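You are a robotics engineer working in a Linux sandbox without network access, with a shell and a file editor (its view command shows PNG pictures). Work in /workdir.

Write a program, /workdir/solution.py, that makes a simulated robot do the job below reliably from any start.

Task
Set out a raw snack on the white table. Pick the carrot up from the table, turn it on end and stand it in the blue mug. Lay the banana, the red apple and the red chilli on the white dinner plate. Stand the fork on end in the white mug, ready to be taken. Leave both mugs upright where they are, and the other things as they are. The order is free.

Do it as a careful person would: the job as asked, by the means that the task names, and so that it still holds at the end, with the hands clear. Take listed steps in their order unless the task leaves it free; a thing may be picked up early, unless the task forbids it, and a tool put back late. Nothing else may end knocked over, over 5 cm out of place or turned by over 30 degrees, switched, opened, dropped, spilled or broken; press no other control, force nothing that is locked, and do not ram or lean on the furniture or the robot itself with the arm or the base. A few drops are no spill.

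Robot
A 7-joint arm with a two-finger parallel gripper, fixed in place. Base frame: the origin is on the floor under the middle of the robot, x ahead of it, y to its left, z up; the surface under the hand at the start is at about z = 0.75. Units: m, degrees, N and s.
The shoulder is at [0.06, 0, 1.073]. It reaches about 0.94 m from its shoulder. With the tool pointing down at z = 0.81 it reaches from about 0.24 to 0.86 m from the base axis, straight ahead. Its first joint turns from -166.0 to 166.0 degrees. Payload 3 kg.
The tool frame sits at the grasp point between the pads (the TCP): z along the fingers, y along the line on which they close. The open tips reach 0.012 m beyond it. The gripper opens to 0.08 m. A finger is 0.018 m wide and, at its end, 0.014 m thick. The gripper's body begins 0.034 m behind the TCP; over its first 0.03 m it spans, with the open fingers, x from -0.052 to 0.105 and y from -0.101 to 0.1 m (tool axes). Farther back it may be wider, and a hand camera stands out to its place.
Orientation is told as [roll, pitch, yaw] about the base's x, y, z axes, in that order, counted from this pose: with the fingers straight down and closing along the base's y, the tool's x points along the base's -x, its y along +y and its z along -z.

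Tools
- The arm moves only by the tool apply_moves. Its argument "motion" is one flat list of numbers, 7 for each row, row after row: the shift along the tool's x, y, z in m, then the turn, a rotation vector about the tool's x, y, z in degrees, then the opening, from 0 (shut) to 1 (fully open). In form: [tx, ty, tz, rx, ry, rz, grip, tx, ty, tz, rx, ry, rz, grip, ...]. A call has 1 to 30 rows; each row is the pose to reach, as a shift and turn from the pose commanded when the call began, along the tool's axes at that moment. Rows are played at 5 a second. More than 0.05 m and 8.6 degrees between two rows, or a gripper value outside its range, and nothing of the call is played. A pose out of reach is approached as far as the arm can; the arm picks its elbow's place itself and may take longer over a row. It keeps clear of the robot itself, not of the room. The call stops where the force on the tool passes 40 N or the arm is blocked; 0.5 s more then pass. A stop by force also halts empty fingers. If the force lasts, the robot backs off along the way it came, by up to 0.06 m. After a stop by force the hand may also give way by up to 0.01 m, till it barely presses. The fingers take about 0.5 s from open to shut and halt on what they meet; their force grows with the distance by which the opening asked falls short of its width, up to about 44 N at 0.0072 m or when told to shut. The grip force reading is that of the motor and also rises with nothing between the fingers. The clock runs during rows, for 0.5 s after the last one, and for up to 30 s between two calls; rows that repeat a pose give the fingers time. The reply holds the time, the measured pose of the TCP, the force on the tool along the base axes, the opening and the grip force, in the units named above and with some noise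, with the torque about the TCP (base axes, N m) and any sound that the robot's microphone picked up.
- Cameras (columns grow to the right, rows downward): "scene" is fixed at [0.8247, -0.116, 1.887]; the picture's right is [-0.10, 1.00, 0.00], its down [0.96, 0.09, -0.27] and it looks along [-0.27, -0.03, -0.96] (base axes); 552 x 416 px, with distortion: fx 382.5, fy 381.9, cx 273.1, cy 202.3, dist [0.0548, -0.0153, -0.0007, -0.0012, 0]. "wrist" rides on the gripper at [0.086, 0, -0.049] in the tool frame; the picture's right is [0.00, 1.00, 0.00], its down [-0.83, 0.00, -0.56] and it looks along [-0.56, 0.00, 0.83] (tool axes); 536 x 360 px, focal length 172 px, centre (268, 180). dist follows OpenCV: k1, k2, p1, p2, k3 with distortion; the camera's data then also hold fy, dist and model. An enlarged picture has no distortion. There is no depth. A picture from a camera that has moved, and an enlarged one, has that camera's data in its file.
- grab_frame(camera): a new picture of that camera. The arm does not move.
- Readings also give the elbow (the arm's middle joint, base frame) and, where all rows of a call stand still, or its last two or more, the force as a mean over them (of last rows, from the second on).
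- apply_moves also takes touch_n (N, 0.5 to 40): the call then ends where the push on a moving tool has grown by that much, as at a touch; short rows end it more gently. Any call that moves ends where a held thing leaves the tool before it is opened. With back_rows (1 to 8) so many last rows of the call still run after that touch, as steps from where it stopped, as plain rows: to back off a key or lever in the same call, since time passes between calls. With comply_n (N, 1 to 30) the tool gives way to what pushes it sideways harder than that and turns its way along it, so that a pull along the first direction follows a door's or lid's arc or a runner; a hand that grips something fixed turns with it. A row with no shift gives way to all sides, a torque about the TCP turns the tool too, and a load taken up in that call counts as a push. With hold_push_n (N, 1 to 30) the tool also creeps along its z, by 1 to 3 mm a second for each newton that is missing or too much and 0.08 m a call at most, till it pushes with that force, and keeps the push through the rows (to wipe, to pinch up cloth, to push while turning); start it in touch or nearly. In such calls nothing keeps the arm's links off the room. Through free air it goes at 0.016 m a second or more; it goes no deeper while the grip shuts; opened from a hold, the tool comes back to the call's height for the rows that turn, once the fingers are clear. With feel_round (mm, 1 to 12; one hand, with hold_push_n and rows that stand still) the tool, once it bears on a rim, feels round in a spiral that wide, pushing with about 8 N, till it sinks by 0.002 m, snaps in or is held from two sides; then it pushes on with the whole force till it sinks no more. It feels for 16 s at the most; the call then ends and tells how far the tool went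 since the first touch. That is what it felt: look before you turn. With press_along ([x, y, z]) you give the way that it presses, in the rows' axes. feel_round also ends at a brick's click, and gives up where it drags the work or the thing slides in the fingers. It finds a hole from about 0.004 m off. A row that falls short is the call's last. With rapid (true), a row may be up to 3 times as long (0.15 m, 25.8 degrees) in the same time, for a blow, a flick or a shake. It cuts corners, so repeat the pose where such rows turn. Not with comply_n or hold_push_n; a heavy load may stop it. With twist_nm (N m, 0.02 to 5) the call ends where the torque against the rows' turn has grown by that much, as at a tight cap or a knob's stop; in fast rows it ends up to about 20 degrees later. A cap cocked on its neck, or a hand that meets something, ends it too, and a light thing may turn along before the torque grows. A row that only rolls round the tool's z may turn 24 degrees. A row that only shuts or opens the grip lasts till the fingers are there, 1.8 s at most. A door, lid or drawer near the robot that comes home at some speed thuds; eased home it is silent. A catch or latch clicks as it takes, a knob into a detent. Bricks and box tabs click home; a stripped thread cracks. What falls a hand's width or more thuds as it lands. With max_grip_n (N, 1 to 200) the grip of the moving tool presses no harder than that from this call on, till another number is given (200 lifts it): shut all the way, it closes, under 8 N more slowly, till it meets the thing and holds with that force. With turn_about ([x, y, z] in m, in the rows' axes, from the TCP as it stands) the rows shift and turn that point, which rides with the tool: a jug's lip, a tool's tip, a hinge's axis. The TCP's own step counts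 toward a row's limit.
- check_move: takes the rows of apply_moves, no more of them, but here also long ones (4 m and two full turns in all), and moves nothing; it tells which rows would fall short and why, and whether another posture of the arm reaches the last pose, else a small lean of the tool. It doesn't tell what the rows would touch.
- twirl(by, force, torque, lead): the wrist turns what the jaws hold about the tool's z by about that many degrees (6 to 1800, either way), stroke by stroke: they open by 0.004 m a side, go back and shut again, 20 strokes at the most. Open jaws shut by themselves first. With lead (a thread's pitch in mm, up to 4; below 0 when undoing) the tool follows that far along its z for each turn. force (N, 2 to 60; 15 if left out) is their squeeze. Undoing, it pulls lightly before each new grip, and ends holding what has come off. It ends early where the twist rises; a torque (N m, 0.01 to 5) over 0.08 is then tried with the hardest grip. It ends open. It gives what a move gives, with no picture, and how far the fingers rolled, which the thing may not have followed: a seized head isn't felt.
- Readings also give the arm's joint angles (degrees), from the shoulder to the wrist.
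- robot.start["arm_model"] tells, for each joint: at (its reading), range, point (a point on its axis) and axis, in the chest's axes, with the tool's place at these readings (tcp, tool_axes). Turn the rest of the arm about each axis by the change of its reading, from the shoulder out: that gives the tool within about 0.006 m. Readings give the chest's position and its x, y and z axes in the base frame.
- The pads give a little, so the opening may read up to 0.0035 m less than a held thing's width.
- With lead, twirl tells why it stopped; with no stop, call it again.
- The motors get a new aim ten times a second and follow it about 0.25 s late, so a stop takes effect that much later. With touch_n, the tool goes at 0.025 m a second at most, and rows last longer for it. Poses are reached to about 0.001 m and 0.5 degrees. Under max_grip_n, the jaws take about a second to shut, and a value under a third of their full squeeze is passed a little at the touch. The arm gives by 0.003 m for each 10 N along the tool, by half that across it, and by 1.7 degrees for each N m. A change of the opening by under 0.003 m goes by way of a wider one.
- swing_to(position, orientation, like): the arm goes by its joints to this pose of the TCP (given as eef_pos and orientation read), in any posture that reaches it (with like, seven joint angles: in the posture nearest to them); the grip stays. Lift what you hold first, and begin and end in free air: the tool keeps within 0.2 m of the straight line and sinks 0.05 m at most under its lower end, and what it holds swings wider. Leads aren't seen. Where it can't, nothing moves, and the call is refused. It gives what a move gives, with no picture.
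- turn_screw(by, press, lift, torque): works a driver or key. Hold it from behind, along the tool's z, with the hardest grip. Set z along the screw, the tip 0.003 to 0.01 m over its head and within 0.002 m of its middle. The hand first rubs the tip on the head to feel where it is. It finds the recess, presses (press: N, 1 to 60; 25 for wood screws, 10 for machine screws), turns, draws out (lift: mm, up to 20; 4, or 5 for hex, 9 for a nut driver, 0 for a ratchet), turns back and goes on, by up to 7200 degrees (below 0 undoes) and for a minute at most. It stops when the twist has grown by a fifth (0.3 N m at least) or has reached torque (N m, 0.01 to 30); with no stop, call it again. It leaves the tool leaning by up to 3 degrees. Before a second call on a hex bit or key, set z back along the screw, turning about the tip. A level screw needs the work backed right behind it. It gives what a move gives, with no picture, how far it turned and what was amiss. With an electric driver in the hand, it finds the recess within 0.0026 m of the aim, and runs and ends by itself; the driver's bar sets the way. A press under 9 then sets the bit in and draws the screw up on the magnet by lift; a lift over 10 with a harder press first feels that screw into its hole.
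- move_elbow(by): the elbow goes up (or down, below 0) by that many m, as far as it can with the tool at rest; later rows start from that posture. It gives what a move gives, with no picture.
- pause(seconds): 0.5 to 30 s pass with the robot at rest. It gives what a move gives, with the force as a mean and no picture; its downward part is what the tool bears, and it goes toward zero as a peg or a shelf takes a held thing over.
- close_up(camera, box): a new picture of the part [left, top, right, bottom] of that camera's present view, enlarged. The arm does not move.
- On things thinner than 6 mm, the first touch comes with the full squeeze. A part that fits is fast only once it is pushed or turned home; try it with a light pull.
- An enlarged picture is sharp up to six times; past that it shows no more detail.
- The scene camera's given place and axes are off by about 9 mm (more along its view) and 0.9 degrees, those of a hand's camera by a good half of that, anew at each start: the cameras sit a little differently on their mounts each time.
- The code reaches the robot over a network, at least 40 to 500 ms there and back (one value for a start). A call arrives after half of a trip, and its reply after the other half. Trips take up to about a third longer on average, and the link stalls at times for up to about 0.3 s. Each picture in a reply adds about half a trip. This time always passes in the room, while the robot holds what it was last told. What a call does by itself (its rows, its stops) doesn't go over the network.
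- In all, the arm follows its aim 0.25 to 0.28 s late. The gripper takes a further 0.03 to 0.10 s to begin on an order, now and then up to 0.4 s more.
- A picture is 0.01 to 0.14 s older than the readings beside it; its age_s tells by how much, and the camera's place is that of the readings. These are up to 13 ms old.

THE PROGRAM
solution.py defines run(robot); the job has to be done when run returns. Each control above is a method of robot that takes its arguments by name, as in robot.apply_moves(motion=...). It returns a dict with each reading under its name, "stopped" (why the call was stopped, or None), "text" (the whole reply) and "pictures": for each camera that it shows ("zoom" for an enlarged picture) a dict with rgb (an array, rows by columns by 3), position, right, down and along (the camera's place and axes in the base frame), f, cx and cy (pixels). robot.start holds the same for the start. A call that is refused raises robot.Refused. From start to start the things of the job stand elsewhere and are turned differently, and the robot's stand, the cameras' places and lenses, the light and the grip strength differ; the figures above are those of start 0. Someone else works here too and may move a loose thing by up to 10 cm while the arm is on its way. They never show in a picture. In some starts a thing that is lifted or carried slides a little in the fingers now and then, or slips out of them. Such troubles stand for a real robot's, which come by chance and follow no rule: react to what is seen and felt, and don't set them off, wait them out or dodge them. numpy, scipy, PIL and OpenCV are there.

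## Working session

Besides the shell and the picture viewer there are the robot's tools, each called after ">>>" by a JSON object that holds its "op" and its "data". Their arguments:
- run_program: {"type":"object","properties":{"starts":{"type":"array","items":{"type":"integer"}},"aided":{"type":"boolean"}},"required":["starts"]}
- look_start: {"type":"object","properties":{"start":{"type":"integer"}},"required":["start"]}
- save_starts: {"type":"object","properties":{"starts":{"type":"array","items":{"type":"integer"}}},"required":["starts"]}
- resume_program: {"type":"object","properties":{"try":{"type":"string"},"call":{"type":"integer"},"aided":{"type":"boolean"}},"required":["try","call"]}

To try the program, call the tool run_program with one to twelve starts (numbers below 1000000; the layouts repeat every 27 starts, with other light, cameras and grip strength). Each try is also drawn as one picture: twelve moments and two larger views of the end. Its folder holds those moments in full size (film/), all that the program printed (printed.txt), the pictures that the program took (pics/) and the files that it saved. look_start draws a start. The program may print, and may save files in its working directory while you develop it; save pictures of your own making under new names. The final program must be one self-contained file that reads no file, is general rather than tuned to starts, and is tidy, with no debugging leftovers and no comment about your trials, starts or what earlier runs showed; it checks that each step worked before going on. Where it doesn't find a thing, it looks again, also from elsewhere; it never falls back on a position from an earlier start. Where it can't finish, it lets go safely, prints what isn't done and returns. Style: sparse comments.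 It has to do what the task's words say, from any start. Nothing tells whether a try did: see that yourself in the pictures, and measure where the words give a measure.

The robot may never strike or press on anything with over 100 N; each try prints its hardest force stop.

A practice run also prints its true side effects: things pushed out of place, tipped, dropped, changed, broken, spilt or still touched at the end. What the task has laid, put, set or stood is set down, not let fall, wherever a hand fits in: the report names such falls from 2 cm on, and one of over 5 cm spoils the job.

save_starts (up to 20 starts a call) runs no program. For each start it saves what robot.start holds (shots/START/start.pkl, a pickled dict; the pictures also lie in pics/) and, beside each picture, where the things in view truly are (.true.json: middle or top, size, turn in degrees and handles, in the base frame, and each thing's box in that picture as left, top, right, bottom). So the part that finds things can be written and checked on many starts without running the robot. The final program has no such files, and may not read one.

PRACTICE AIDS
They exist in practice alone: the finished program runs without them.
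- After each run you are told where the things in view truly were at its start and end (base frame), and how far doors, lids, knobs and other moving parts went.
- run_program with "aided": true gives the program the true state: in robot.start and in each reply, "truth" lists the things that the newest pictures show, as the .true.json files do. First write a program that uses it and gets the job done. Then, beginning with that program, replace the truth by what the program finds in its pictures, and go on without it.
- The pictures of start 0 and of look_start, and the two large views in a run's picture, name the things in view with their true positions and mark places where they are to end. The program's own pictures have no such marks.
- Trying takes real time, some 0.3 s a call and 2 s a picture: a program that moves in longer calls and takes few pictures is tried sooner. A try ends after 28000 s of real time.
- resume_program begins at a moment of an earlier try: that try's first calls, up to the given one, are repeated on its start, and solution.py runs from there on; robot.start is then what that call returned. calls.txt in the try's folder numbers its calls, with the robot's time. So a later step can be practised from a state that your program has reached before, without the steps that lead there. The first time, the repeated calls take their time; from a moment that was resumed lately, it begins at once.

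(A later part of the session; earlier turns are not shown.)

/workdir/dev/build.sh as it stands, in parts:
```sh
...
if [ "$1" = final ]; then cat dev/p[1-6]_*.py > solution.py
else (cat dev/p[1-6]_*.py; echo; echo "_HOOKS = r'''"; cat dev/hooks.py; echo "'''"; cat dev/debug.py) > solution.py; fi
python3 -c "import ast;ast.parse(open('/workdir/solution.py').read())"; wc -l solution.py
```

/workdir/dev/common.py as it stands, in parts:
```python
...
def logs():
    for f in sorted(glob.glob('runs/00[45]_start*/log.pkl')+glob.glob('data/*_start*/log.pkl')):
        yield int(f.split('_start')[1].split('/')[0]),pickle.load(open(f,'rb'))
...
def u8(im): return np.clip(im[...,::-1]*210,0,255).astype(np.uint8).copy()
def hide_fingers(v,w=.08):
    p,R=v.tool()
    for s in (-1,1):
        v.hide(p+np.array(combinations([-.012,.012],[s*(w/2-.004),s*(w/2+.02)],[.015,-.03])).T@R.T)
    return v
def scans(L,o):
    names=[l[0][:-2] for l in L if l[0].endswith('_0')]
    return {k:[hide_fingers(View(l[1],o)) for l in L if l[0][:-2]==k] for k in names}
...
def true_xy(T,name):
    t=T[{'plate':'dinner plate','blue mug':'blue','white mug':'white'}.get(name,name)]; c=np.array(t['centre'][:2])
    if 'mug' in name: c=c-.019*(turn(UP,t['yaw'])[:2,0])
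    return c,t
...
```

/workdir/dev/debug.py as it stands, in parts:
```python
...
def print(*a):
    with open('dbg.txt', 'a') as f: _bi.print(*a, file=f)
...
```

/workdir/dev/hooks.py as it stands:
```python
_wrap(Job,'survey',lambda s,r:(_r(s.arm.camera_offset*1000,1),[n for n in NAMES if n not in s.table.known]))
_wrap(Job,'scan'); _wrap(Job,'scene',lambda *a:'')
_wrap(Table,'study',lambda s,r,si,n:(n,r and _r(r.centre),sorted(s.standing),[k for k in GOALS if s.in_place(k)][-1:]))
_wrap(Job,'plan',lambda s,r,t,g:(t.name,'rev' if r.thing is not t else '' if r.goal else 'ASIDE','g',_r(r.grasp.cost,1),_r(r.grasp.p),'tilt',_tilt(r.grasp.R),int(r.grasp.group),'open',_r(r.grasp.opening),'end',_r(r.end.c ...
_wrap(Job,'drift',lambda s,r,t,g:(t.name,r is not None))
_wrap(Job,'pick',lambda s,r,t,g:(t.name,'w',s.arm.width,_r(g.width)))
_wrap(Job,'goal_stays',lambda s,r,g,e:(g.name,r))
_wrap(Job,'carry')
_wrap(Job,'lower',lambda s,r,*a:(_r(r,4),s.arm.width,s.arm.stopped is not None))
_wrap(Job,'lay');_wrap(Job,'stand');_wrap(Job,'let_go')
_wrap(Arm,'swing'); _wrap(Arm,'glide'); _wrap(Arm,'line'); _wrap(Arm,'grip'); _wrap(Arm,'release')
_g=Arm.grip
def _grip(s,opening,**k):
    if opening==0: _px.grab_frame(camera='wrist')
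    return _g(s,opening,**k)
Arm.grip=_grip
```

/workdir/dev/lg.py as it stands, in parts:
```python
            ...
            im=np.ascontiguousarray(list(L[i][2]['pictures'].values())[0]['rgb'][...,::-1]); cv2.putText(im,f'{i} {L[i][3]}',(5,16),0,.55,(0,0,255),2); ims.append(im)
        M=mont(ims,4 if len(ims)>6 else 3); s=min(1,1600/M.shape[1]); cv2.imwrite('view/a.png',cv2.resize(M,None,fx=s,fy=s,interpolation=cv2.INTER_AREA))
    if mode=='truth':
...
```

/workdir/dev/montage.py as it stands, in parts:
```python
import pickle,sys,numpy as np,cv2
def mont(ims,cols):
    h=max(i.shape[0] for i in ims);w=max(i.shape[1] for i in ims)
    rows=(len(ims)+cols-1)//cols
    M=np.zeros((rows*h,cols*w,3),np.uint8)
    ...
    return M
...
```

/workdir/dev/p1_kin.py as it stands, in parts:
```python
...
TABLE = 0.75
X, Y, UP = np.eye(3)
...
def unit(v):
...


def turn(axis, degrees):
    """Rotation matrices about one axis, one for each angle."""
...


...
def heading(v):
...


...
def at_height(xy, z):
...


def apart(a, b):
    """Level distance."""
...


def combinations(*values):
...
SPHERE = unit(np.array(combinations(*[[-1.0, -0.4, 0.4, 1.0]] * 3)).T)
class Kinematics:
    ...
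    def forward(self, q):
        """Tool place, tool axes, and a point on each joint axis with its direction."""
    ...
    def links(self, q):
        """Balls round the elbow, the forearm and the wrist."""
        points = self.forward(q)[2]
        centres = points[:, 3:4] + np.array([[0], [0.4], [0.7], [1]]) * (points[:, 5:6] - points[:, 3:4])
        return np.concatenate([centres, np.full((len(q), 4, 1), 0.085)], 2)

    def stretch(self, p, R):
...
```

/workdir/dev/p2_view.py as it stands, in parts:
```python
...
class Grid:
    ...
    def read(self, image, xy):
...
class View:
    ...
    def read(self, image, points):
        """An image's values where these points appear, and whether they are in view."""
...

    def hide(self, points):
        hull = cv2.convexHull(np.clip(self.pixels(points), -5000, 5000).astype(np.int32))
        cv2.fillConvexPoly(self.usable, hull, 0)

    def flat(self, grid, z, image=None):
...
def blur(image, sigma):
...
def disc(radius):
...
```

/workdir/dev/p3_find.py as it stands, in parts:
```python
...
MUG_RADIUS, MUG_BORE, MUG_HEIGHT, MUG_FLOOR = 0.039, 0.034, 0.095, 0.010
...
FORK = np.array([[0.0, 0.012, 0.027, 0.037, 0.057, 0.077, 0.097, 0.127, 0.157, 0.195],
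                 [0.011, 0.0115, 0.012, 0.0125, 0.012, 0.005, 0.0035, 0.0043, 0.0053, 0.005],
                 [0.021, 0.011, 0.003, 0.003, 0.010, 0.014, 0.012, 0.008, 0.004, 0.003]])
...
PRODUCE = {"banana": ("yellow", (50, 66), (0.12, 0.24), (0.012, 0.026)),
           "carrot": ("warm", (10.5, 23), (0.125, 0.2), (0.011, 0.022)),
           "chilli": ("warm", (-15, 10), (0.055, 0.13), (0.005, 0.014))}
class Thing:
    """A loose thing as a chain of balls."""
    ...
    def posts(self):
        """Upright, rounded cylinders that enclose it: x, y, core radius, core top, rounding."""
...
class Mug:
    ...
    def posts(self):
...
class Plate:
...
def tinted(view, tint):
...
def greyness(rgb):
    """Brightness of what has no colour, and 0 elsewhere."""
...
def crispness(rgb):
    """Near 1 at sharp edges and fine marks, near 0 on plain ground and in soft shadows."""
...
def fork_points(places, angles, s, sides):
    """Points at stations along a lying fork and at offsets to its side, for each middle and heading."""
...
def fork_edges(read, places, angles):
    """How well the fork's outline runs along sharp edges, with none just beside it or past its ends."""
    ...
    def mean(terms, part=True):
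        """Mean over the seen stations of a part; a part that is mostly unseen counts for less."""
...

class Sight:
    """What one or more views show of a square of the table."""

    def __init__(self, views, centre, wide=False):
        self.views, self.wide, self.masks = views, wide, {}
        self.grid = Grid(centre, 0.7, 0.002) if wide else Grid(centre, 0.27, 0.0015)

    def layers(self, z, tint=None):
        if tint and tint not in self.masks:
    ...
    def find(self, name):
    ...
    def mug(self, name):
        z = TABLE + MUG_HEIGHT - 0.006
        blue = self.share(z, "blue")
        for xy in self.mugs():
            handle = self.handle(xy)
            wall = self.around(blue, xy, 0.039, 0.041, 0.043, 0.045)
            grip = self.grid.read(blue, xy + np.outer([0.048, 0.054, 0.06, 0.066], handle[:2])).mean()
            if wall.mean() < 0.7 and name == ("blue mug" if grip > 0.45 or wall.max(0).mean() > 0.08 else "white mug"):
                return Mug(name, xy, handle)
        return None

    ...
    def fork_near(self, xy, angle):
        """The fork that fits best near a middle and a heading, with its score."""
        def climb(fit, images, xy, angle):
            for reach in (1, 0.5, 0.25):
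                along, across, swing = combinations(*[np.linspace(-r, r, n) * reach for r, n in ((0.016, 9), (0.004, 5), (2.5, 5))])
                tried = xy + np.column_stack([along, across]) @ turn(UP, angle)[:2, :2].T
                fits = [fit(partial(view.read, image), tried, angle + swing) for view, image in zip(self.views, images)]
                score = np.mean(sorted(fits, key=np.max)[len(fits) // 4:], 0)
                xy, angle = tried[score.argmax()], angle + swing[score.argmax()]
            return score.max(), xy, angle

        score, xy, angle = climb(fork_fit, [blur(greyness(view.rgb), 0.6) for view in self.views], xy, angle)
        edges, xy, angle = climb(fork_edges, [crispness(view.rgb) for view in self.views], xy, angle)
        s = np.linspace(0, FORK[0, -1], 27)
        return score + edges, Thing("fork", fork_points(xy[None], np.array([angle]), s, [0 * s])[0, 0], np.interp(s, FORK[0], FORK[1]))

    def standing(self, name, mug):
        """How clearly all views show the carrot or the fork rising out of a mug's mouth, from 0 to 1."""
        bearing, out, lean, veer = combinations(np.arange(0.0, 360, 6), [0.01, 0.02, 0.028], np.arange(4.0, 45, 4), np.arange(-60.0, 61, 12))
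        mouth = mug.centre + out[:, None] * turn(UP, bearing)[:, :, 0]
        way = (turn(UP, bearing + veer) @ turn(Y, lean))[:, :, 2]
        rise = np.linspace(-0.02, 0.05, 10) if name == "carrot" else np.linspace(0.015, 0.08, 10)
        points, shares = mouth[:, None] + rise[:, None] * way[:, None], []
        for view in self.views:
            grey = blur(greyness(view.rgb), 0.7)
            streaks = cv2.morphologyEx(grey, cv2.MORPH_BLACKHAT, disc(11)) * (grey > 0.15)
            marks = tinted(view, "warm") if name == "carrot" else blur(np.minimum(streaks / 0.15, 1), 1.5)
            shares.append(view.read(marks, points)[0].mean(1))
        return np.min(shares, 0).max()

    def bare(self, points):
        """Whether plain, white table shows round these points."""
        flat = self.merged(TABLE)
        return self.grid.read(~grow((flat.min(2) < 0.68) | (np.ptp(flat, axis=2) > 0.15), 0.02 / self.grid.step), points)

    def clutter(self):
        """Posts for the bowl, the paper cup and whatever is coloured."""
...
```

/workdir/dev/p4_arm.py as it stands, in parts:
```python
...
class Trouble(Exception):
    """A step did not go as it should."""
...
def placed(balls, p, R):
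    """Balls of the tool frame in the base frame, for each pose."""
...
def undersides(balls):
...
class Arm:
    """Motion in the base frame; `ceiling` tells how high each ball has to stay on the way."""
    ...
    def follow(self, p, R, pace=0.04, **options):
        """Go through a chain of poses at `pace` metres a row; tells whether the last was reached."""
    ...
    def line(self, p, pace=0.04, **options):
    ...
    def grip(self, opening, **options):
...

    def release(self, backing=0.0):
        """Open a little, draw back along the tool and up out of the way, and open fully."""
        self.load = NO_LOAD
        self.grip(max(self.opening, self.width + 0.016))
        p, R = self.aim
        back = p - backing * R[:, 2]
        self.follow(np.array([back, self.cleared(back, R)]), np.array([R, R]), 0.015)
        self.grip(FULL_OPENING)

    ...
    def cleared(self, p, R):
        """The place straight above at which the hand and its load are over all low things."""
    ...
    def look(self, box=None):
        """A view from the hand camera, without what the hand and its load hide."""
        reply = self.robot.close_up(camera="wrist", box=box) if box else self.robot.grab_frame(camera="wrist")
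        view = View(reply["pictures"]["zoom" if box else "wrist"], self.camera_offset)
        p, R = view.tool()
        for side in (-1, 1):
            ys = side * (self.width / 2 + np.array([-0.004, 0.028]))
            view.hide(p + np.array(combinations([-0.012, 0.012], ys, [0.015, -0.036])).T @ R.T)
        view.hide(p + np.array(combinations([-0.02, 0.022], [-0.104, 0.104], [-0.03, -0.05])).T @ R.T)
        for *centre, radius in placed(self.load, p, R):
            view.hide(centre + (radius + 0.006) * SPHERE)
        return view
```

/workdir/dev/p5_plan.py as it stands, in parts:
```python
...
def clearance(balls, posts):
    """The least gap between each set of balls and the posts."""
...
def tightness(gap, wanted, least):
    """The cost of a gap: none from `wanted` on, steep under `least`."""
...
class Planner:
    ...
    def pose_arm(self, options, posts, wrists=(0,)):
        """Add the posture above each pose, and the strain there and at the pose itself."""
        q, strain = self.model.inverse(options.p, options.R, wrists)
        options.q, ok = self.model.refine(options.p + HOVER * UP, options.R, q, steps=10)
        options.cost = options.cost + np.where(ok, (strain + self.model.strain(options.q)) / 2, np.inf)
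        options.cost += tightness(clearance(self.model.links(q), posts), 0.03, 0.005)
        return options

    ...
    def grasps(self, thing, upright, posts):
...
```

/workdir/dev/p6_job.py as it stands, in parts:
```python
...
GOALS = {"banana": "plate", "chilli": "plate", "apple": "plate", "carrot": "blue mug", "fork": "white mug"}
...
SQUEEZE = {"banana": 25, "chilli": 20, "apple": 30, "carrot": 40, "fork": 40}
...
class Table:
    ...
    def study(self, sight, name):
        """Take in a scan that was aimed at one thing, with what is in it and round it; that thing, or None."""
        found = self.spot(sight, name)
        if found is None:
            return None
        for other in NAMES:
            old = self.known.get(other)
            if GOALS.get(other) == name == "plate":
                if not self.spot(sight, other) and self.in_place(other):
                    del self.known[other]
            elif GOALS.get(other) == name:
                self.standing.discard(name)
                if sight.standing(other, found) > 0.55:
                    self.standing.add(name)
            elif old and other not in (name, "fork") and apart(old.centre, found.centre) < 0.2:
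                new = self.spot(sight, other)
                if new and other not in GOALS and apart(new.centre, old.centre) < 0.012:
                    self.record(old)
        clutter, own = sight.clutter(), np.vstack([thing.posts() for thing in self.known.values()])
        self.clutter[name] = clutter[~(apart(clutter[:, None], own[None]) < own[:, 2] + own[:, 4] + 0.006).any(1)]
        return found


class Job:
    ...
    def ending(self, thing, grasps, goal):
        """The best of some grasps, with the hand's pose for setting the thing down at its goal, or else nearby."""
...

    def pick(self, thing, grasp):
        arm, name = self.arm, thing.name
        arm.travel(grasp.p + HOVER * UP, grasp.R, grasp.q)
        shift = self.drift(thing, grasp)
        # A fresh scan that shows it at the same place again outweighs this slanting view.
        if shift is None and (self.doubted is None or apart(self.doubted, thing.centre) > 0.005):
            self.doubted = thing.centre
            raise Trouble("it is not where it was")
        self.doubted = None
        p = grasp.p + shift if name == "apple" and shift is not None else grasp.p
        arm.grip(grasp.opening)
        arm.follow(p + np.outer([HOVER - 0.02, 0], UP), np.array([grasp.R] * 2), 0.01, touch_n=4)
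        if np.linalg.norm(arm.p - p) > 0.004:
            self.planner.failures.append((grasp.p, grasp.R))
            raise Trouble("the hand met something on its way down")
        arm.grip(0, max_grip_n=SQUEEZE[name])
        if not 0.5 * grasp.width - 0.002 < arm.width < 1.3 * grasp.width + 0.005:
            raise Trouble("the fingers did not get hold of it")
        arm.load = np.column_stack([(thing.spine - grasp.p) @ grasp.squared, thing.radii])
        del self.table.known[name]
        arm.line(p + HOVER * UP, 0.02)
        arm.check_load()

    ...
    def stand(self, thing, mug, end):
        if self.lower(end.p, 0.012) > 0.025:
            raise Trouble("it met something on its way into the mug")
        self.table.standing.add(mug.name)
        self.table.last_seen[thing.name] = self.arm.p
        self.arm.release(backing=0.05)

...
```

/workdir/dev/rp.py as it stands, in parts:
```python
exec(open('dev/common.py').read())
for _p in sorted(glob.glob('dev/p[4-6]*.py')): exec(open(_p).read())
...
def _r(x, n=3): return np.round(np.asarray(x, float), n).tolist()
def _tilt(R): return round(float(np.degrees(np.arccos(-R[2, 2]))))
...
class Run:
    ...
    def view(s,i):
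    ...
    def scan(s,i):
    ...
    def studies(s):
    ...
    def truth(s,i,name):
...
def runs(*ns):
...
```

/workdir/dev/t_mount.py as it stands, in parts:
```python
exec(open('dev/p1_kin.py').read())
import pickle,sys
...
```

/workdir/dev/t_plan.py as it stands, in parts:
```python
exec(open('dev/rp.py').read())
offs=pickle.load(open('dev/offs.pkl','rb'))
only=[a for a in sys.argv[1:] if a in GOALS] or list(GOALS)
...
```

View /workdir/view/b.png

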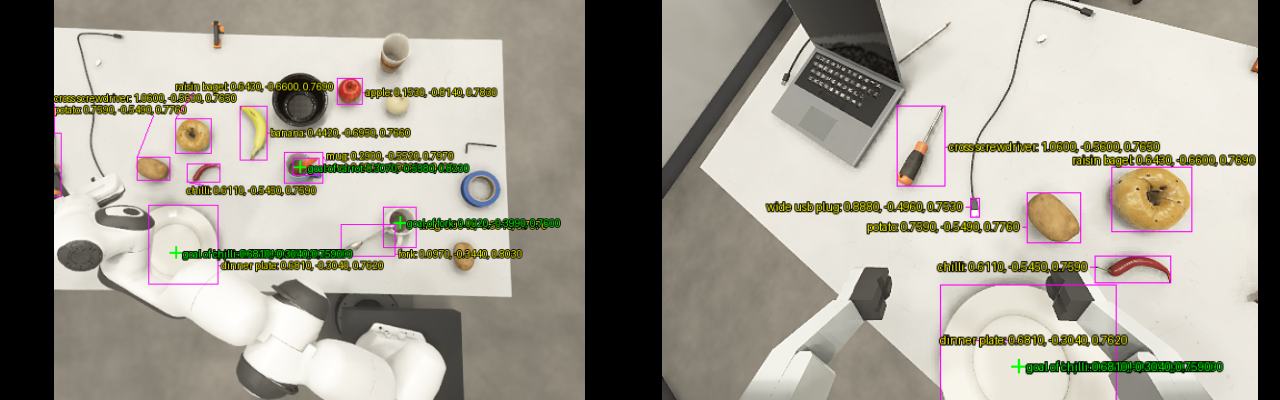

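```bash
cd /workdir && python3 - <<'E'
def sub(f,a,b):
    s=open(f).read(); assert s.count(a)==1,(f,a,s.count(a)); open(f,'w').write(s.replace(a,b))
sub('dev/p2_view.py','''    def hide(self, points):
        hull = cv2.convexHull(np.clip(self.pixels(points), -5000, 5000).astype(np.int32))
        cv2.fillConvexPoly(self.usable, hull, 0)
''','''    def cover(self, bodies):
        """The pixels that convex bodies cover, each body given by points on it."""
        mask = np.zeros_like(self.usable)
        for pixels in np.clip(self.pixels(bodies), -5000, 5000).astype(np.int32):
            cv2.fillConvexPoly(mask, cv2.convexHull(pixels), 1)
        return mask > 0
''')
sub('dev/p4_arm.py','''        for side in (-1, 1):
            ys = side * (self.width / 2 + np.array([-0.004, 0.028]))
            view.hide(p + np.array(combinations([-0.012, 0.012], ys, [0.015, -0.036])).T @ R.T)
        view.hide(p + np.array(combinations([-0.02, 0.022], [-0.104, 0.104], [-0.03, -0.05])).T @ R.T)
        for *centre, radius in placed(self.load, p, R):
            view.hide(centre + (radius + 0.006) * SPHERE)
        return view''','''        finger = np.column_stack(combinations([-0.012, 0.012], self.width / 2 + np.array([-0.004, 0.028]), [0.015, -0.036]))
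        palm = np.column_stack(combinations([-0.02, 0.022], [-0.104, 0.104], [-0.03, -0.05]))
        load = self.load[:, None, :3] + (self.load[:, None, 3:] + 0.006) * SPHERE
        for bodies in (np.array([finger, finger * [1, -1, 1], palm]), load):
            view.usable[view.cover(p + bodies @ R.T)] = 0
        return view''')
sub('dev/p3_find.py','''class Sight:''','''def slid(view, thing):
    """How far a long thing has moved along itself, by a view from close by that may show only a part of it."""
    shifts, axis = np.arange(-0.1, 0.101, 0.005), unit(at_height(thing.spine[-1] - thing.spine[0], 0))
    if thing.name == "fork":
        along, across, swing = combinations(shifts, np.linspace(-0.004, 0.004, 9), np.linspace(-3, 3, 7))
        places = (thing.spine[0] + thing.spine[-1]) / 2 + np.outer(along, axis) + np.outer(across, np.cross(UP, axis))
        marks = crispness(view.rgb) * view.usable
        scores = fork_edges(partial(view.read, marks), places[:, :2], heading(axis) + swing).reshape(len(shifts), -1).max(1)
    else:
        marks = tinted(view, PRODUCE[thing.name][0]) * view.usable > 0
        balls = thing.spine[:, None] + thing.radii[:, None, None] * SPHERE
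        covers = [view.cover(balls + shift * axis) & (view.usable > 0) for shift in shifts]
        scores = np.array([(cover & marks).sum() / max((cover | marks).sum(), 1) for cover in covers])
    return shifts, scores


class Sight:''')
sub('dev/common.py',"v.hide(p+np.array(combinations([-.012,.012],[s*(w/2-.004),s*(w/2+.02)],[.015,-.03])).T@R.T)","v.usable[v.cover((p+np.array(combinations([-.012,.012],[s*(w/2-.004),s*(w/2+.02)],[.015,-.03])).T@R.T)[None])]=0")
E
cat > dev/t_slid.py <<'E'
exec(open('dev/rp.py').read())
for r in runs(*map(int,sys.argv[1:])):
    st=list(r.studies()); out=[]
    for i,l in enumerate(r.L):
        if l[0]=='grab_frame' and (l[3].endswith('/pick') or l[3].endswith('slid')):
            j,name,c=[s for s in st if s[0]<i and s[1] in GOALS][-1]
            if name=='apple': continue
            S=r.scan(j); S=Sight(S.views,c); t=S.find(name); sh,sc=slid(r.view(i),t)
            near=np.abs(sh)<.016
            print(r.name,i,name,'best',_r(sh[sc.argmax()]),_r(sc.max(),2),'near',_r(sc[near].max(),2),'far>3cm',_r(sc[np.abs(sh)>.029].max(),2),'true',_r(np.array(r.truth(i,name)[0]['centre'])-r.truth(j,name)[0]['centre']))
E
python3 dev/t_slid.py 10
cat > dev/t_x.py <<'E'
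exec(open('dev/rp.py').read())
r=Run('10:20'); S=r.scan(169); f=S.find('fork'); print('cable',S.fork_near((f.spine[0]+f.spine[-1])[:2]/2,heading(f.spine[-1]-f.spine[0]))[0])
for r in runs(9,10):
  out=[]
  for i,name,c in r.studies():
    if c and name=='fork':
        S=Sight(r.scan(i).views,c); t=r.truth(i,'fork')
        if t: t=t[0]; out.append(f"F{S.fork_near(np.array(t['centre'][:2]),t['yaw']+180)[0]:.2f}")
    if c and name=='white mug':
        S=Sight(r.scan(i).views,c); out.append(f"s{S.standing('fork',Mug(name,c,X)):.2f}")
    if c and name=='blue mug' and i<200:
        S=Sight(r.scan(i).views,c); out.append(f"c{S.standing('carrot',Mug(name,c,X)):.2f}")
  print(r.name,*out)
E
python3 dev/t_x.py
```

```text
10:11 36 carrot best -0.005 0.94 near 0.94 far>3cm 0.78 true [0.0, 0.0, 0.0]
10:11 71 fork best 0.035 0.63 near 0.62 far>3cm 0.63 true [0.0, 0.0, 0.0]
10:11 116 fork best 0.03 0.7 near 0.64 far>3cm 0.7 true [0.0, 0.0, 0.0]
10:11 140 fork best -0.005 0.56 near 0.56 far>3cm 0.4 true [0.0, 0.0, 0.0]
10:11 164 fork best -0.005 0.59 near 0.59 far>3cm 0.42 true [0.0, 0.0, 0.0]
10:2 34 carrot best -0.005 0.97 near 0.97 far>3cm 0.78 true [0.0, 0.0, 0.0]
10:2 70 fork best 0.025 0.05 near 0.04 far>3cm 0.04 true [0.006, 0.052, 0.0]
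10:2 93 fork best 0.005 0.66 near 0.66 far>3cm 0.58 true [0.0, 0.0, 0.0]
10:2 120 fork best -0.005 0.59 near 0.59 far>3cm 0.4 true [0.0, 0.0, 0.0]
10:20 36 carrot best 0.005 0.79 near 0.79 far>3cm 0.47 true [0.0, 0.0, 0.0]
10:20 71 fork best 0.005 0.6 near 0.6 far>3cm 0.44 true [0.0, 0.0, 0.0]
10:20 98 fork best 0.005 0.55 near 0.55 far>3cm 0.49 true [0.0, 0.0, 0.0]
10:20 125 fork best -0.08 0.4 near 0.16 far>3cm 0.4 true [0.054, 0.061, 0.0]
10:9 36 carrot best 0.0 0.94 near 0.94 far>3cm 0.76 true [0.0, 0.0, 0.0]
10:9 72 fork best -0.005 0.49 near 0.49 far>3cm 0.32 true [0.0, 0.0, 0.0]
cable 0.8255617209793202
9:1 s0.37 c0.00 c0.00 c1.00 s0.36 F1.06 s0.70 s0.71
9:15 s0.29 c0.00 c0.00 c1.00 c1.00 c1.00 s0.47 F1.05 s0.29 F1.03 s0.81 s0.72
9:3 s0.31 c0.00 c0.00 c1.00 s0.46 F1.05 s0.37 F1.03 F1.03 s0.75 s0.82
9:9 s0.34 c0.00 c0.00 c1.00 s0.32 F1.06 s0.35 F1.04 s0.69 s0.70
10:11 s0.36 c0.00 c1.00 s0.34 F0.99 s0.43 F1.01 s0.33 F1.01 s0.50 F1.04 s0.44 F0.98 s0.87 c1.00 s0.92
10:2 s0.21 c0.00 c1.00 s0.30 F0.95 s0.27 F0.98 s0.24 F1.11 s0.64 c1.00 s0.64
10:20 s0.32 c0.00 c1.00 s0.22 F0.98 s0.38 F0.93 s0.35 F1.03 s0.59 c1.00 s0.53 F0.00
10:9 s0.33 c0.00 c1.00 s0.33 F1.08 s0.75 c1.00 s0.75
```

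```bash
cd /workdir && sed -i "s/^            print(r.name,i,name,'best'.*/            print(r.name,i,name,np.int32(sc[::2]*100).tolist())/" dev/t_slid.py && python3 dev/t_slid.py 10 | tr -d ','; python3 - <<'E'
exec(open('dev/rp.py').read())
ims=[]
for run,idx in (('10:2',[144]),('10:11',[128]),('9:9',[210]),('10:20',[143]),('9:15',[238]),('9:1',[189])):
    r=Run(run)
    st=[s for s in r.studies() if s[1]=='white mug']; i,_,c=min(st,key=lambda s:abs(s[0]-idx[0]))
    for v in r.scan(i).views:
        u,w=np.int32(v.pixels(np.array(c))); im=np.pad(u8(v.rgb),((130,130),(130,130),(0,0)))[w:w+260,u:u+260].copy(); cv2.putText(im,f'{run} {i}',(5,16),0,.5,(0,0,255),1); ims.append(im)
cv2.imwrite('view/a.png',mont(ims,6))
E
```

```text
10:11 36 carrot [27 33 40 47 54 62 69 78 86 93 93 89 72 55 43 33 26 21 17 13 10]
10:11 71 fork [39 41 41 38 36 34 35 36 42 45 54 61 60 62 62 52 46 35 22 18 17]
10:11 116 fork [11 12 14 17 20 22 31 34 35 40 51 60 66 70 69 60 43 32 25 23 17]
10:11 140 fork [8 12 14 16 17 26 37 40 43 52 54 35 30 25 20 17 16 15 9 9 9]
10:11 164 fork [7 13 11 13 20 29 39 41 48 53 58 39 30 25 19 18 15 18 14 11 7]
10:2 34 carrot [25 33 40 47 54 62 70 78 87 95 95 89 70 49 35 26 20 15 11 8 6]
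10:2 70 fork [2 2 1 1 2 2 1 1 2 3 3 2 3 3 3 2 2 0 1 1 1]
10:2 93 fork [19 19 17 16 23 33 46 58 57 56 64 61 50 34 26 16 11 12 17 16 11]
10:2 120 fork [22 22 20 19 22 23 31 39 47 56 57 45 34 30 19 14 17 14 10 10 6]
10:20 36 carrot [20 22 24 27 30 34 40 46 54 64 75 78 65 47 27 19 14 11 9 7 6]
10:20 71 fork [12 10 10 14 16 23 31 37 41 50 58 55 46 43 30 21 17 15 18 14 11]
10:20 98 fork [14 21 21 24 28 27 38 49 50 50 51 54 36 28 23 21 14 13 8 10 14]
10:20 125 fork [28 35 40 36 32 29 27 20 16 14 14 12 12 13 10 9 8 7 6 4 4]
10:9 36 carrot [26 32 38 45 52 60 68 75 83 90 93 78 60 46 35 28 22 17 13 10 8]
10:9 72 fork [11 12 13 13 17 29 27 31 39 43 48 30 23 21 17 16 12 12 11 7 4]
```

View /workdir/view/a.png

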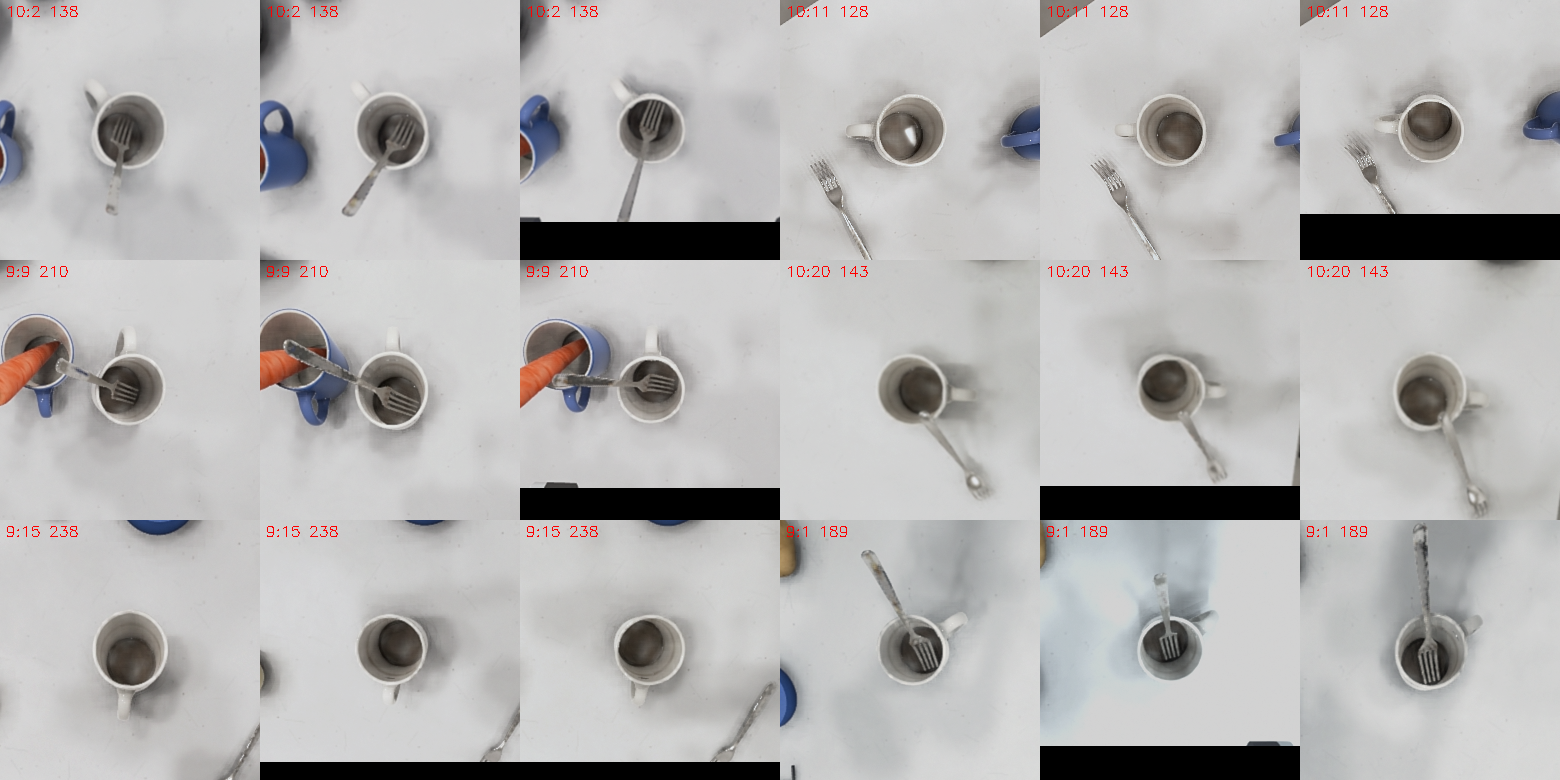

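```bash
cd /workdir && cat > dev/t_x.py <<'E'
exec(open('dev/rp.py').read())
def tex(S,c):
    out,b=combinations(np.arange(.002,.0181,.002),np.arange(0.,360,10)); pts=at_height(np.array(c)+out[:,None]*turn(UP,b)[:,:,0],TABLE+MUG_FLOOR+.01)
    res=[]
    for v in S.views:
        g=blur(v.rgb.mean(2),.6); th=cv2.morphologyEx(g,cv2.MORPH_TOPHAT,disc(4))
        res.append([np.average(v.read(crispness(v.rgb),pts)[0],weights=out),np.average(v.read(np.minimum(th/.1,1),pts)[0],weights=out)])
    return '%.2f/%.2f'%tuple(np.mean(res,0))
def head(S,f):
    xy=(f.spine[0]+f.spine[-1])[None,:2]/2; a=heading(f.spine[-1]-f.spine[0])[None]
    s=np.arange(.002,.06,.002); half=np.interp(s,FORK[0],FORK[1]); res=[]
    for v in S.views:
        val,seen=v.read(crispness(v.rgb),fork_points(xy,a,s,[-.85*half,.85*half,-half-.0035,half+.0035]))
        res.append((val[0,:2]-val[0,2:]).mean(1))
    return '%.2f'%np.mean(res,0).min()
r=Run('10:20'); S=r.scan(169); f=S.find('fork'); print('cable',head(S,f))
for r in runs(9,10):
  out=[]
  for i,name,c in r.studies():
    if c and name=='fork' and r.truth(i,'fork'):
        S=Sight(r.scan(i).views,c); t=r.truth(i,'fork')[0]; out.append("F"+head(S,S.fork_near(np.array(t['centre'][:2]),t['yaw']+180)[1]))
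    if c and name=='white mug':
        S=Sight(r.scan(i).views,c); out.append(tex(S,c))
  print(r.name,*out)
offs=pickle.load(open('dev/offs.pkl','rb')); out=[]
for n,L in logs():
    S=scans(L,offs[n]); T=truth(n); keys=list(S)
    xy,t=true_xy(T,'fork'); s=Sight(S[keys[6]],xy); sc,f=s.fork_near(xy,t['yaw']+180); c=true_xy(T,'white mug')[0]
    out.append(f"F{sc:.2f}:"+head(s,f)+' '+tex(Sight(S[keys[7]],c),at_height(c,.845)))
print(*out)
E
python3 dev/t_x.py
```

```text
cable 0.13
9:1 0.16/0.11 0.15/0.11 F0.20 0.67/0.61 0.67/0.61
9:15 0.17/0.10 0.15/0.09 F0.20 0.16/0.08 F0.18 0.70/0.64 0.68/0.64
9:3 0.17/0.10 0.15/0.07 F0.24 0.16/0.09 F0.16 F0.16 0.66/0.58 0.65/0.57
9:9 0.17/0.12 0.16/0.12 F0.23 0.15/0.10 F0.24 0.63/0.59 0.63/0.59
10:11 0.23/0.17 0.24/0.18 F0.12 0.24/0.17 F0.18 0.24/0.18 F0.22 0.24/0.18 F0.22 0.24/0.18 F0.23 0.70/0.62 0.71/0.62
10:2 0.14/0.10 0.14/0.10 F0.21 0.14/0.09 F0.21 0.14/0.09 F0.22 0.60/0.57 0.60/0.57
10:20 0.12/0.07 0.12/0.08 F0.27 0.13/0.07 F0.23 0.12/0.07 F0.23 0.13/0.08 0.13/0.08 F0.00
10:9 0.17/0.11 0.16/0.10 F0.25 0.63/0.58 0.63/0.59
F1.02:0.22 0.14/0.06 F1.07:0.28 0.12/0.07 F0.87:0.21 0.20/0.11 F0.95:0.26 0.25/0.10 F1.05:0.20 0.13/0.07 F1.00:0.25 0.12/0.07 F0.93:0.23 0.12/0.05 F0.89:0.22 0.11/0.06 F1.03:0.21 0.13/0.06 F1.01:0.21 0.14/0.07
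```

```bash
cd /workdir && cat > dev/t_x.py <<'E'
exec(open('dev/rp.py').read())
def parts(S,f):
    xy=(f.spine[0]+f.spine[-1])[None,:2]/2; a=heading(f.spine[-1]-f.spine[0])[None]
    s=np.arange(-.018,.214,.002); half=np.interp(s,FORK[0],FORK[1]); res=[]
    sides = [k * half + d for k, d in ((-0.7, 0), (0, 0), (0.7, 0), (-1, -0.003), (1, 0.003), (-1, -0.01), (1, 0.01))]
    for v in S.views:
        val,seen=v.read(blur(greyness(v.rgb),.6),fork_points(xy,a,s,sides)); val=val[0]
        c=np.abs(val[:3,None]-val[None,5:]).min(1); C=np.minimum(c/.14,1)
        H=(s>0)&(s<.062); D=(s>.12)&(s<.19)
        cr=v.read(crispness(v.rgb),fork_points(xy,a,s,sides))[0][0]
        res.append([C[:,H].mean(1).min(),C[:,s>.2].mean(),c[::2][:,D].mean()/c[1,D].mean(),val[1,D].mean(),cr[:3,(s>0)&(s<.04)].mean(1).min()])
    return np.round(np.mean(res,0),2)
r=Run('10:20'); S=r.scan(169); f=S.find('fork'); print('cable',parts(S,f),_r(f.spine[[0,-1]]))
out=[]
for r in runs(9,10):
  for i,name,c in r.studies():
    if c and name=='fork' and r.truth(i,'fork') and (r.name,i)!=('10:20',169):
        S=Sight(r.scan(i).views,c); t=r.truth(i,'fork')[0]; out.append(parts(S,S.fork_near(np.array(t['centre'][:2]),t['yaw']+180)[1]))
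offs=pickle.load(open('dev/offs.pkl','rb'))
for n,L in logs():
    S=scans(L,offs[n]); T=truth(n); keys=list(S)
    xy,t=true_xy(T,'fork'); s=Sight(S[keys[6]],xy); sc,f=s.fork_near(xy,t['yaw']+180); out.append(parts(s,f))
print(np.percentile(out,[0,10,50,90,100],axis=0))
E
python3 dev/t_x.py
```

```text
cable [0.21 0.03 0.67 0.73 0.14] [[0.868, -0.458, 0.771], [0.968, -0.625, 0.753]]
[[0.54000002 0.01       0.66000003 0.47999999 0.43000001]
 [0.807      0.01       0.69899999 0.50799999 0.469     ]
 [0.87       0.04       0.82999998 0.61999997 0.565     ]
 [0.93000001 0.119      1.61199999 0.83099998 0.62      ]
 [0.94       0.23       2.52999997 0.85000002 0.64999998]]
```

```bash
cd /workdir && python3 - <<'E'
def sub(f,a,b):
    s=open(f).read(); assert s.count(a)==1,(f,a,s.count(a)); open(f,'w').write(s.replace(a,b))
f='dev/p3_find.py'
sub(f,'''def slid(view, thing):
    """How far a long thing has moved along itself, by a view from close by that may show only a part of it."""''','''def lies_there(view, thing):
    """Whether a view from close by, which may show only a part of a long thing, fits it better than if it had slid along."""''')
sub(f,'''    return shifts, scores
''','''    return scores[np.abs(shifts) < 0.011].max() > max(scores.max() - 0.12, 0.25)
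''')
s=open(f).read(); a=s.index('    def standing('); b=s.index('    def bare(')
s=s[:a]+'''    def standing(self, name, mug):
        """Whether the carrot's colour or the fork's bright tines show deep in a mug."""
        out, bearing = combinations(np.arange(0.002, 0.019, 0.002), np.arange(0.0, 360, 10))
        points = at_height(mug.centre + out[:, None] * turn(UP, bearing)[:, :, 0], TABLE + MUG_FLOOR + 0.01)
        shares = []
        for view in self.views:
            streaks = cv2.morphologyEx(blur(view.rgb.mean(2), 0.6), cv2.MORPH_TOPHAT, disc(4))
            marks = tinted(view, "warm") if name == "carrot" else np.minimum(streaks / 0.1, 1)
            shares.append(np.average(view.read(marks, points)[0], weights=out))
        return np.mean(shares) > 0.33

'''+s[b:]; open(f,'w').write(s)
sub(f,'''        edges, xy, angle = climb(fork_edges, [crispness(view.rgb) for view in self.views], xy, angle)
        s = np.linspace(0, FORK[0, -1], 27)
        return score + edges, Thing("fork", fork_points(xy[None], np.array([angle]), s, [0 * s])[0, 0], np.interp(s, FORK[0], FORK[1]))
''','''        crisp = [crispness(view.rgb) for view in self.views]
        edges, xy, angle = climb(fork_edges, crisp, xy, angle)
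        s = np.linspace(0, FORK[0, -1], 27)
        half = np.interp(s, FORK[0], FORK[1])
        lines = fork_points(xy[None], np.array([angle]), s, [0 * half, -0.7 * half, 0.7 * half])[0]
        tines = np.mean([view.read(marks, lines[:, 1:6])[0].mean(1).min() for view, marks in zip(self.views, crisp)])
        plain_head = 0 if self.wide else max(0.35 - tines, 0)
        return score + edges - 2 * plain_head, Thing("fork", lines[0], half)
''')
f='dev/p1_kin.py'
sub(f,'''        """Balls round the elbow, the forearm and the wrist."""
        points = self.forward(q)[2]
        centres = points[:, 3:4] + np.array([[0], [0.4], [0.7], [1]]) * (points[:, 5:6] - points[:, 3:4])
        return np.concatenate([centres, np.full((len(q), 4, 1), 0.085)], 2)
''','''        """Balls round the elbow, the forearm and the wrist, which bulges to one side."""
        _, _, points, axes = self.forward(q)
        along, side, radius = np.array([[0, 0.4, 0.7, 1, 0.75, 1], [0, 0, 0, 0, 0.065, 0.075],
                                        [0.1, 0.085, 0.075, 0.07, 0.055, 0.06]])[..., None]
        centres = points[:, 3:4] + along * (points[:, 5:6] - points[:, 3:4]) + side * axes[:, 5:6]
        return np.concatenate([centres, np.tile(radius, (len(q), 1, 1))], 2)
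''')
f='dev/p5_plan.py'
sub(f,'''        options.cost += tightness(clearance(self.model.links(q), posts), 0.03, 0.005)
''','''        links = self.model.links(q)
        options.cost += tightness(np.minimum(clearance(links, posts), undersides(links).min(1) - TABLE - 0.02), 0.04, 0.01)
''')
f='dev/p4_arm.py'
sub(f,'''    def release(self, backing=0.0):
        """Open a little, draw back along the tool and up out of the way, and open fully."""''','''    def release(self):
        """Open a little, rise out of the way, and open fully."""''')
sub(f,'''        p, R = self.aim
        back = p - backing * R[:, 2]
        self.follow(np.array([back, self.cleared(back, R)]), np.array([R, R]), 0.015)
''','''        self.line(self.cleared(*self.aim), 0.015)
''')
f='dev/p6_job.py'
sub(f,'''self.arm.release(backing=0.05)''','''self.arm.release()''')
sub(f,'''if sight.standing(other, found) > 0.55:''','''if sight.standing(other, found):''')
sub(f,'''        if shift is None and (self.doubted is None or apart(self.doubted, thing.centre) > 0.005):
            self.doubted = thing.centre
            raise Trouble("it is not where it was")
        self.doubted = None
''','''        if shift is None:
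            self.doubt(thing)
''')
sub(f,'''        # A fresh scan that shows it at the same place again outweighs this slanting view.
''','')
sub(f,'''    def pick(self''','''    def doubt(self, thing):
        """Break off for a fresh scan, unless such a scan has already shown the thing at this same place."""
        before, self.doubted = self.doubted, thing.centre
        if before is None or apart(before, thing.centre) > 0.005:
            raise Trouble("it is not where it was")

    def pick(self''')
sub(f,'''        arm.grip(0, max_grip_n=SQUEEZE[name])
        if not 0.5 * grasp.width - 0.002 < arm.width < 1.3 * grasp.width + 0.005:''','''        if name != "apple" and not lies_there(arm.look(), thing):
            self.doubt(thing)
        arm.grip(0, max_grip_n=SQUEEZE[name])
        if not 0.6 * grasp.width < arm.width < 1.3 * grasp.width + 0.004:''')
s=open('dev/hooks.py').read(); open('dev/hooks.py','w').write(s[:s.index('_g=Arm.grip')]+'''_lt=lies_there
def lies_there(v,t):
    r=_lt(v,t)
    if not r: print(f'[{len(_px.log)-1}] lies_there ({t.name}, False)')
    return r
''')
E
cat > dev/t_x.py <<'E'
exec(open('dev/rp.py').read())
r=Run('10:20'); J=r.job
for i,name,c in r.studies():
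    if i>92: break
    S=Sight(r.scan(i).views,c); J.table.study(S,name); J.sight=S
    if name=='carrot': del J.table.known[name]
t=J.table.known['fork']; print(_r(t.spine[[0,-1]]),J.table.standing)
g=J.planner.grasps(t,True,J.table.posts('fork','fork'))
for k in range(0,len(g.cost),2): print(_r(g.cost[k],1),g.group[k],_r(g.p[k]),np.int32(g.q[k]))
e=J.ending(t,g,J.table.known['white mug']); print(e.cost,g.group[e.grasp],_tilt(e.R)); print(_r(J.table.clutter['fork']))
print(r.scan(169).find('fork'))
E
python3 dev/t_x.py
```

```text
[[0.38, -0.341, 0.771], [0.218, -0.449, 0.753]] {'blue mug'}
114.1 -42.0 [0.302, -0.395, 0.77] [ 25  45 -70 133   5  49  99]
79.1 -35.0 [0.3, -0.396, 0.77] [ 19  33 -67 135  -2  47 102]
44.3 -28.0 [0.297, -0.394, 0.77] [ 33  39 -76 149  25  19  81]
13.9 -21.0 [0.296, -0.395, 0.77] [ 29  29 -76 150  21  17  81]
1.7 -14.0 [0.295, -0.397, 0.765] [ -3  10 -52 144 -11  29 101]
2.2 -7.0 [0.294, -0.398, 0.764] [-27   7 -30 145  -6  28  94]
4.2 0.0 [0.293, -0.397, 0.768] [-44   4 -13 151   5  14  82]
13.1 7.0 [0.293, -0.397, 0.769] [-62   4   3 150  24  17  65]
27.1 14.0 [0.292, -0.398, 0.77] [-54   4  -4 148  40  23  51]
39.6 21.0 [0.291, -0.398, 0.769] [-58   5  -3 146  49  29  42]
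50.1 28.0 [0.29, -0.399, 0.769] [-62   6  -2 144  55  36  36]
58.8 35.0 [0.288, -0.4, 0.769] [-67   7  -1 142  58  43  31]
65.9 42.0 [0.287, -0.4, 0.769] [-71   9   0 140  61  50  28]
134.5 179958.0 [0.281, -0.404, 0.769] [ -72   10    0  140   60   51 -151]
83.3 179965.0 [0.288, -0.4, 0.77] [ -68    7    0  142   58   43 -148]
51.2 179972.0 [0.29, -0.399, 0.769] [ -63    6   -1  144   55   36 -143]
39.7 179979.0 [0.291, -0.398, 0.769] [ -59    5   -2  146   49   29 -137]
27.1 179986.0 [0.292, -0.398, 0.77] [ -55    4   -3  148   40   22 -128]
13.1 179993.0 [0.293, -0.397, 0.769] [ -70    4   11  150   22   17 -113]
4.2 180000.0 [0.293, -0.397, 0.768] [-61   4   1 151   1  14 -94]
2.1 180007.0 [0.294, -0.398, 0.764] [-62   6   3 144 -15  29 -79]
1.3 180014.0 [0.295, -0.397, 0.765] [-62   6   5 143 -27  32 -66]
1.1 180021.0 [0.296, -0.397, 0.766] [-59   7   4 142 -37  36 -57]
1.3 180028.0 [0.296, -0.397, 0.766] [-55   8   2 140 -45  42 -49]
1.6 180035.0 [0.297, -0.396, 0.766] [-51   9   1 139 -50  48 -43]
1.9 180042.0 [0.298, -0.395, 0.766] [-48  11   1 137 -54  54 -38]
20.804656461469115 7.0 73
[]
<__main__.Thing object at 0x7fda2286d9d0>
```

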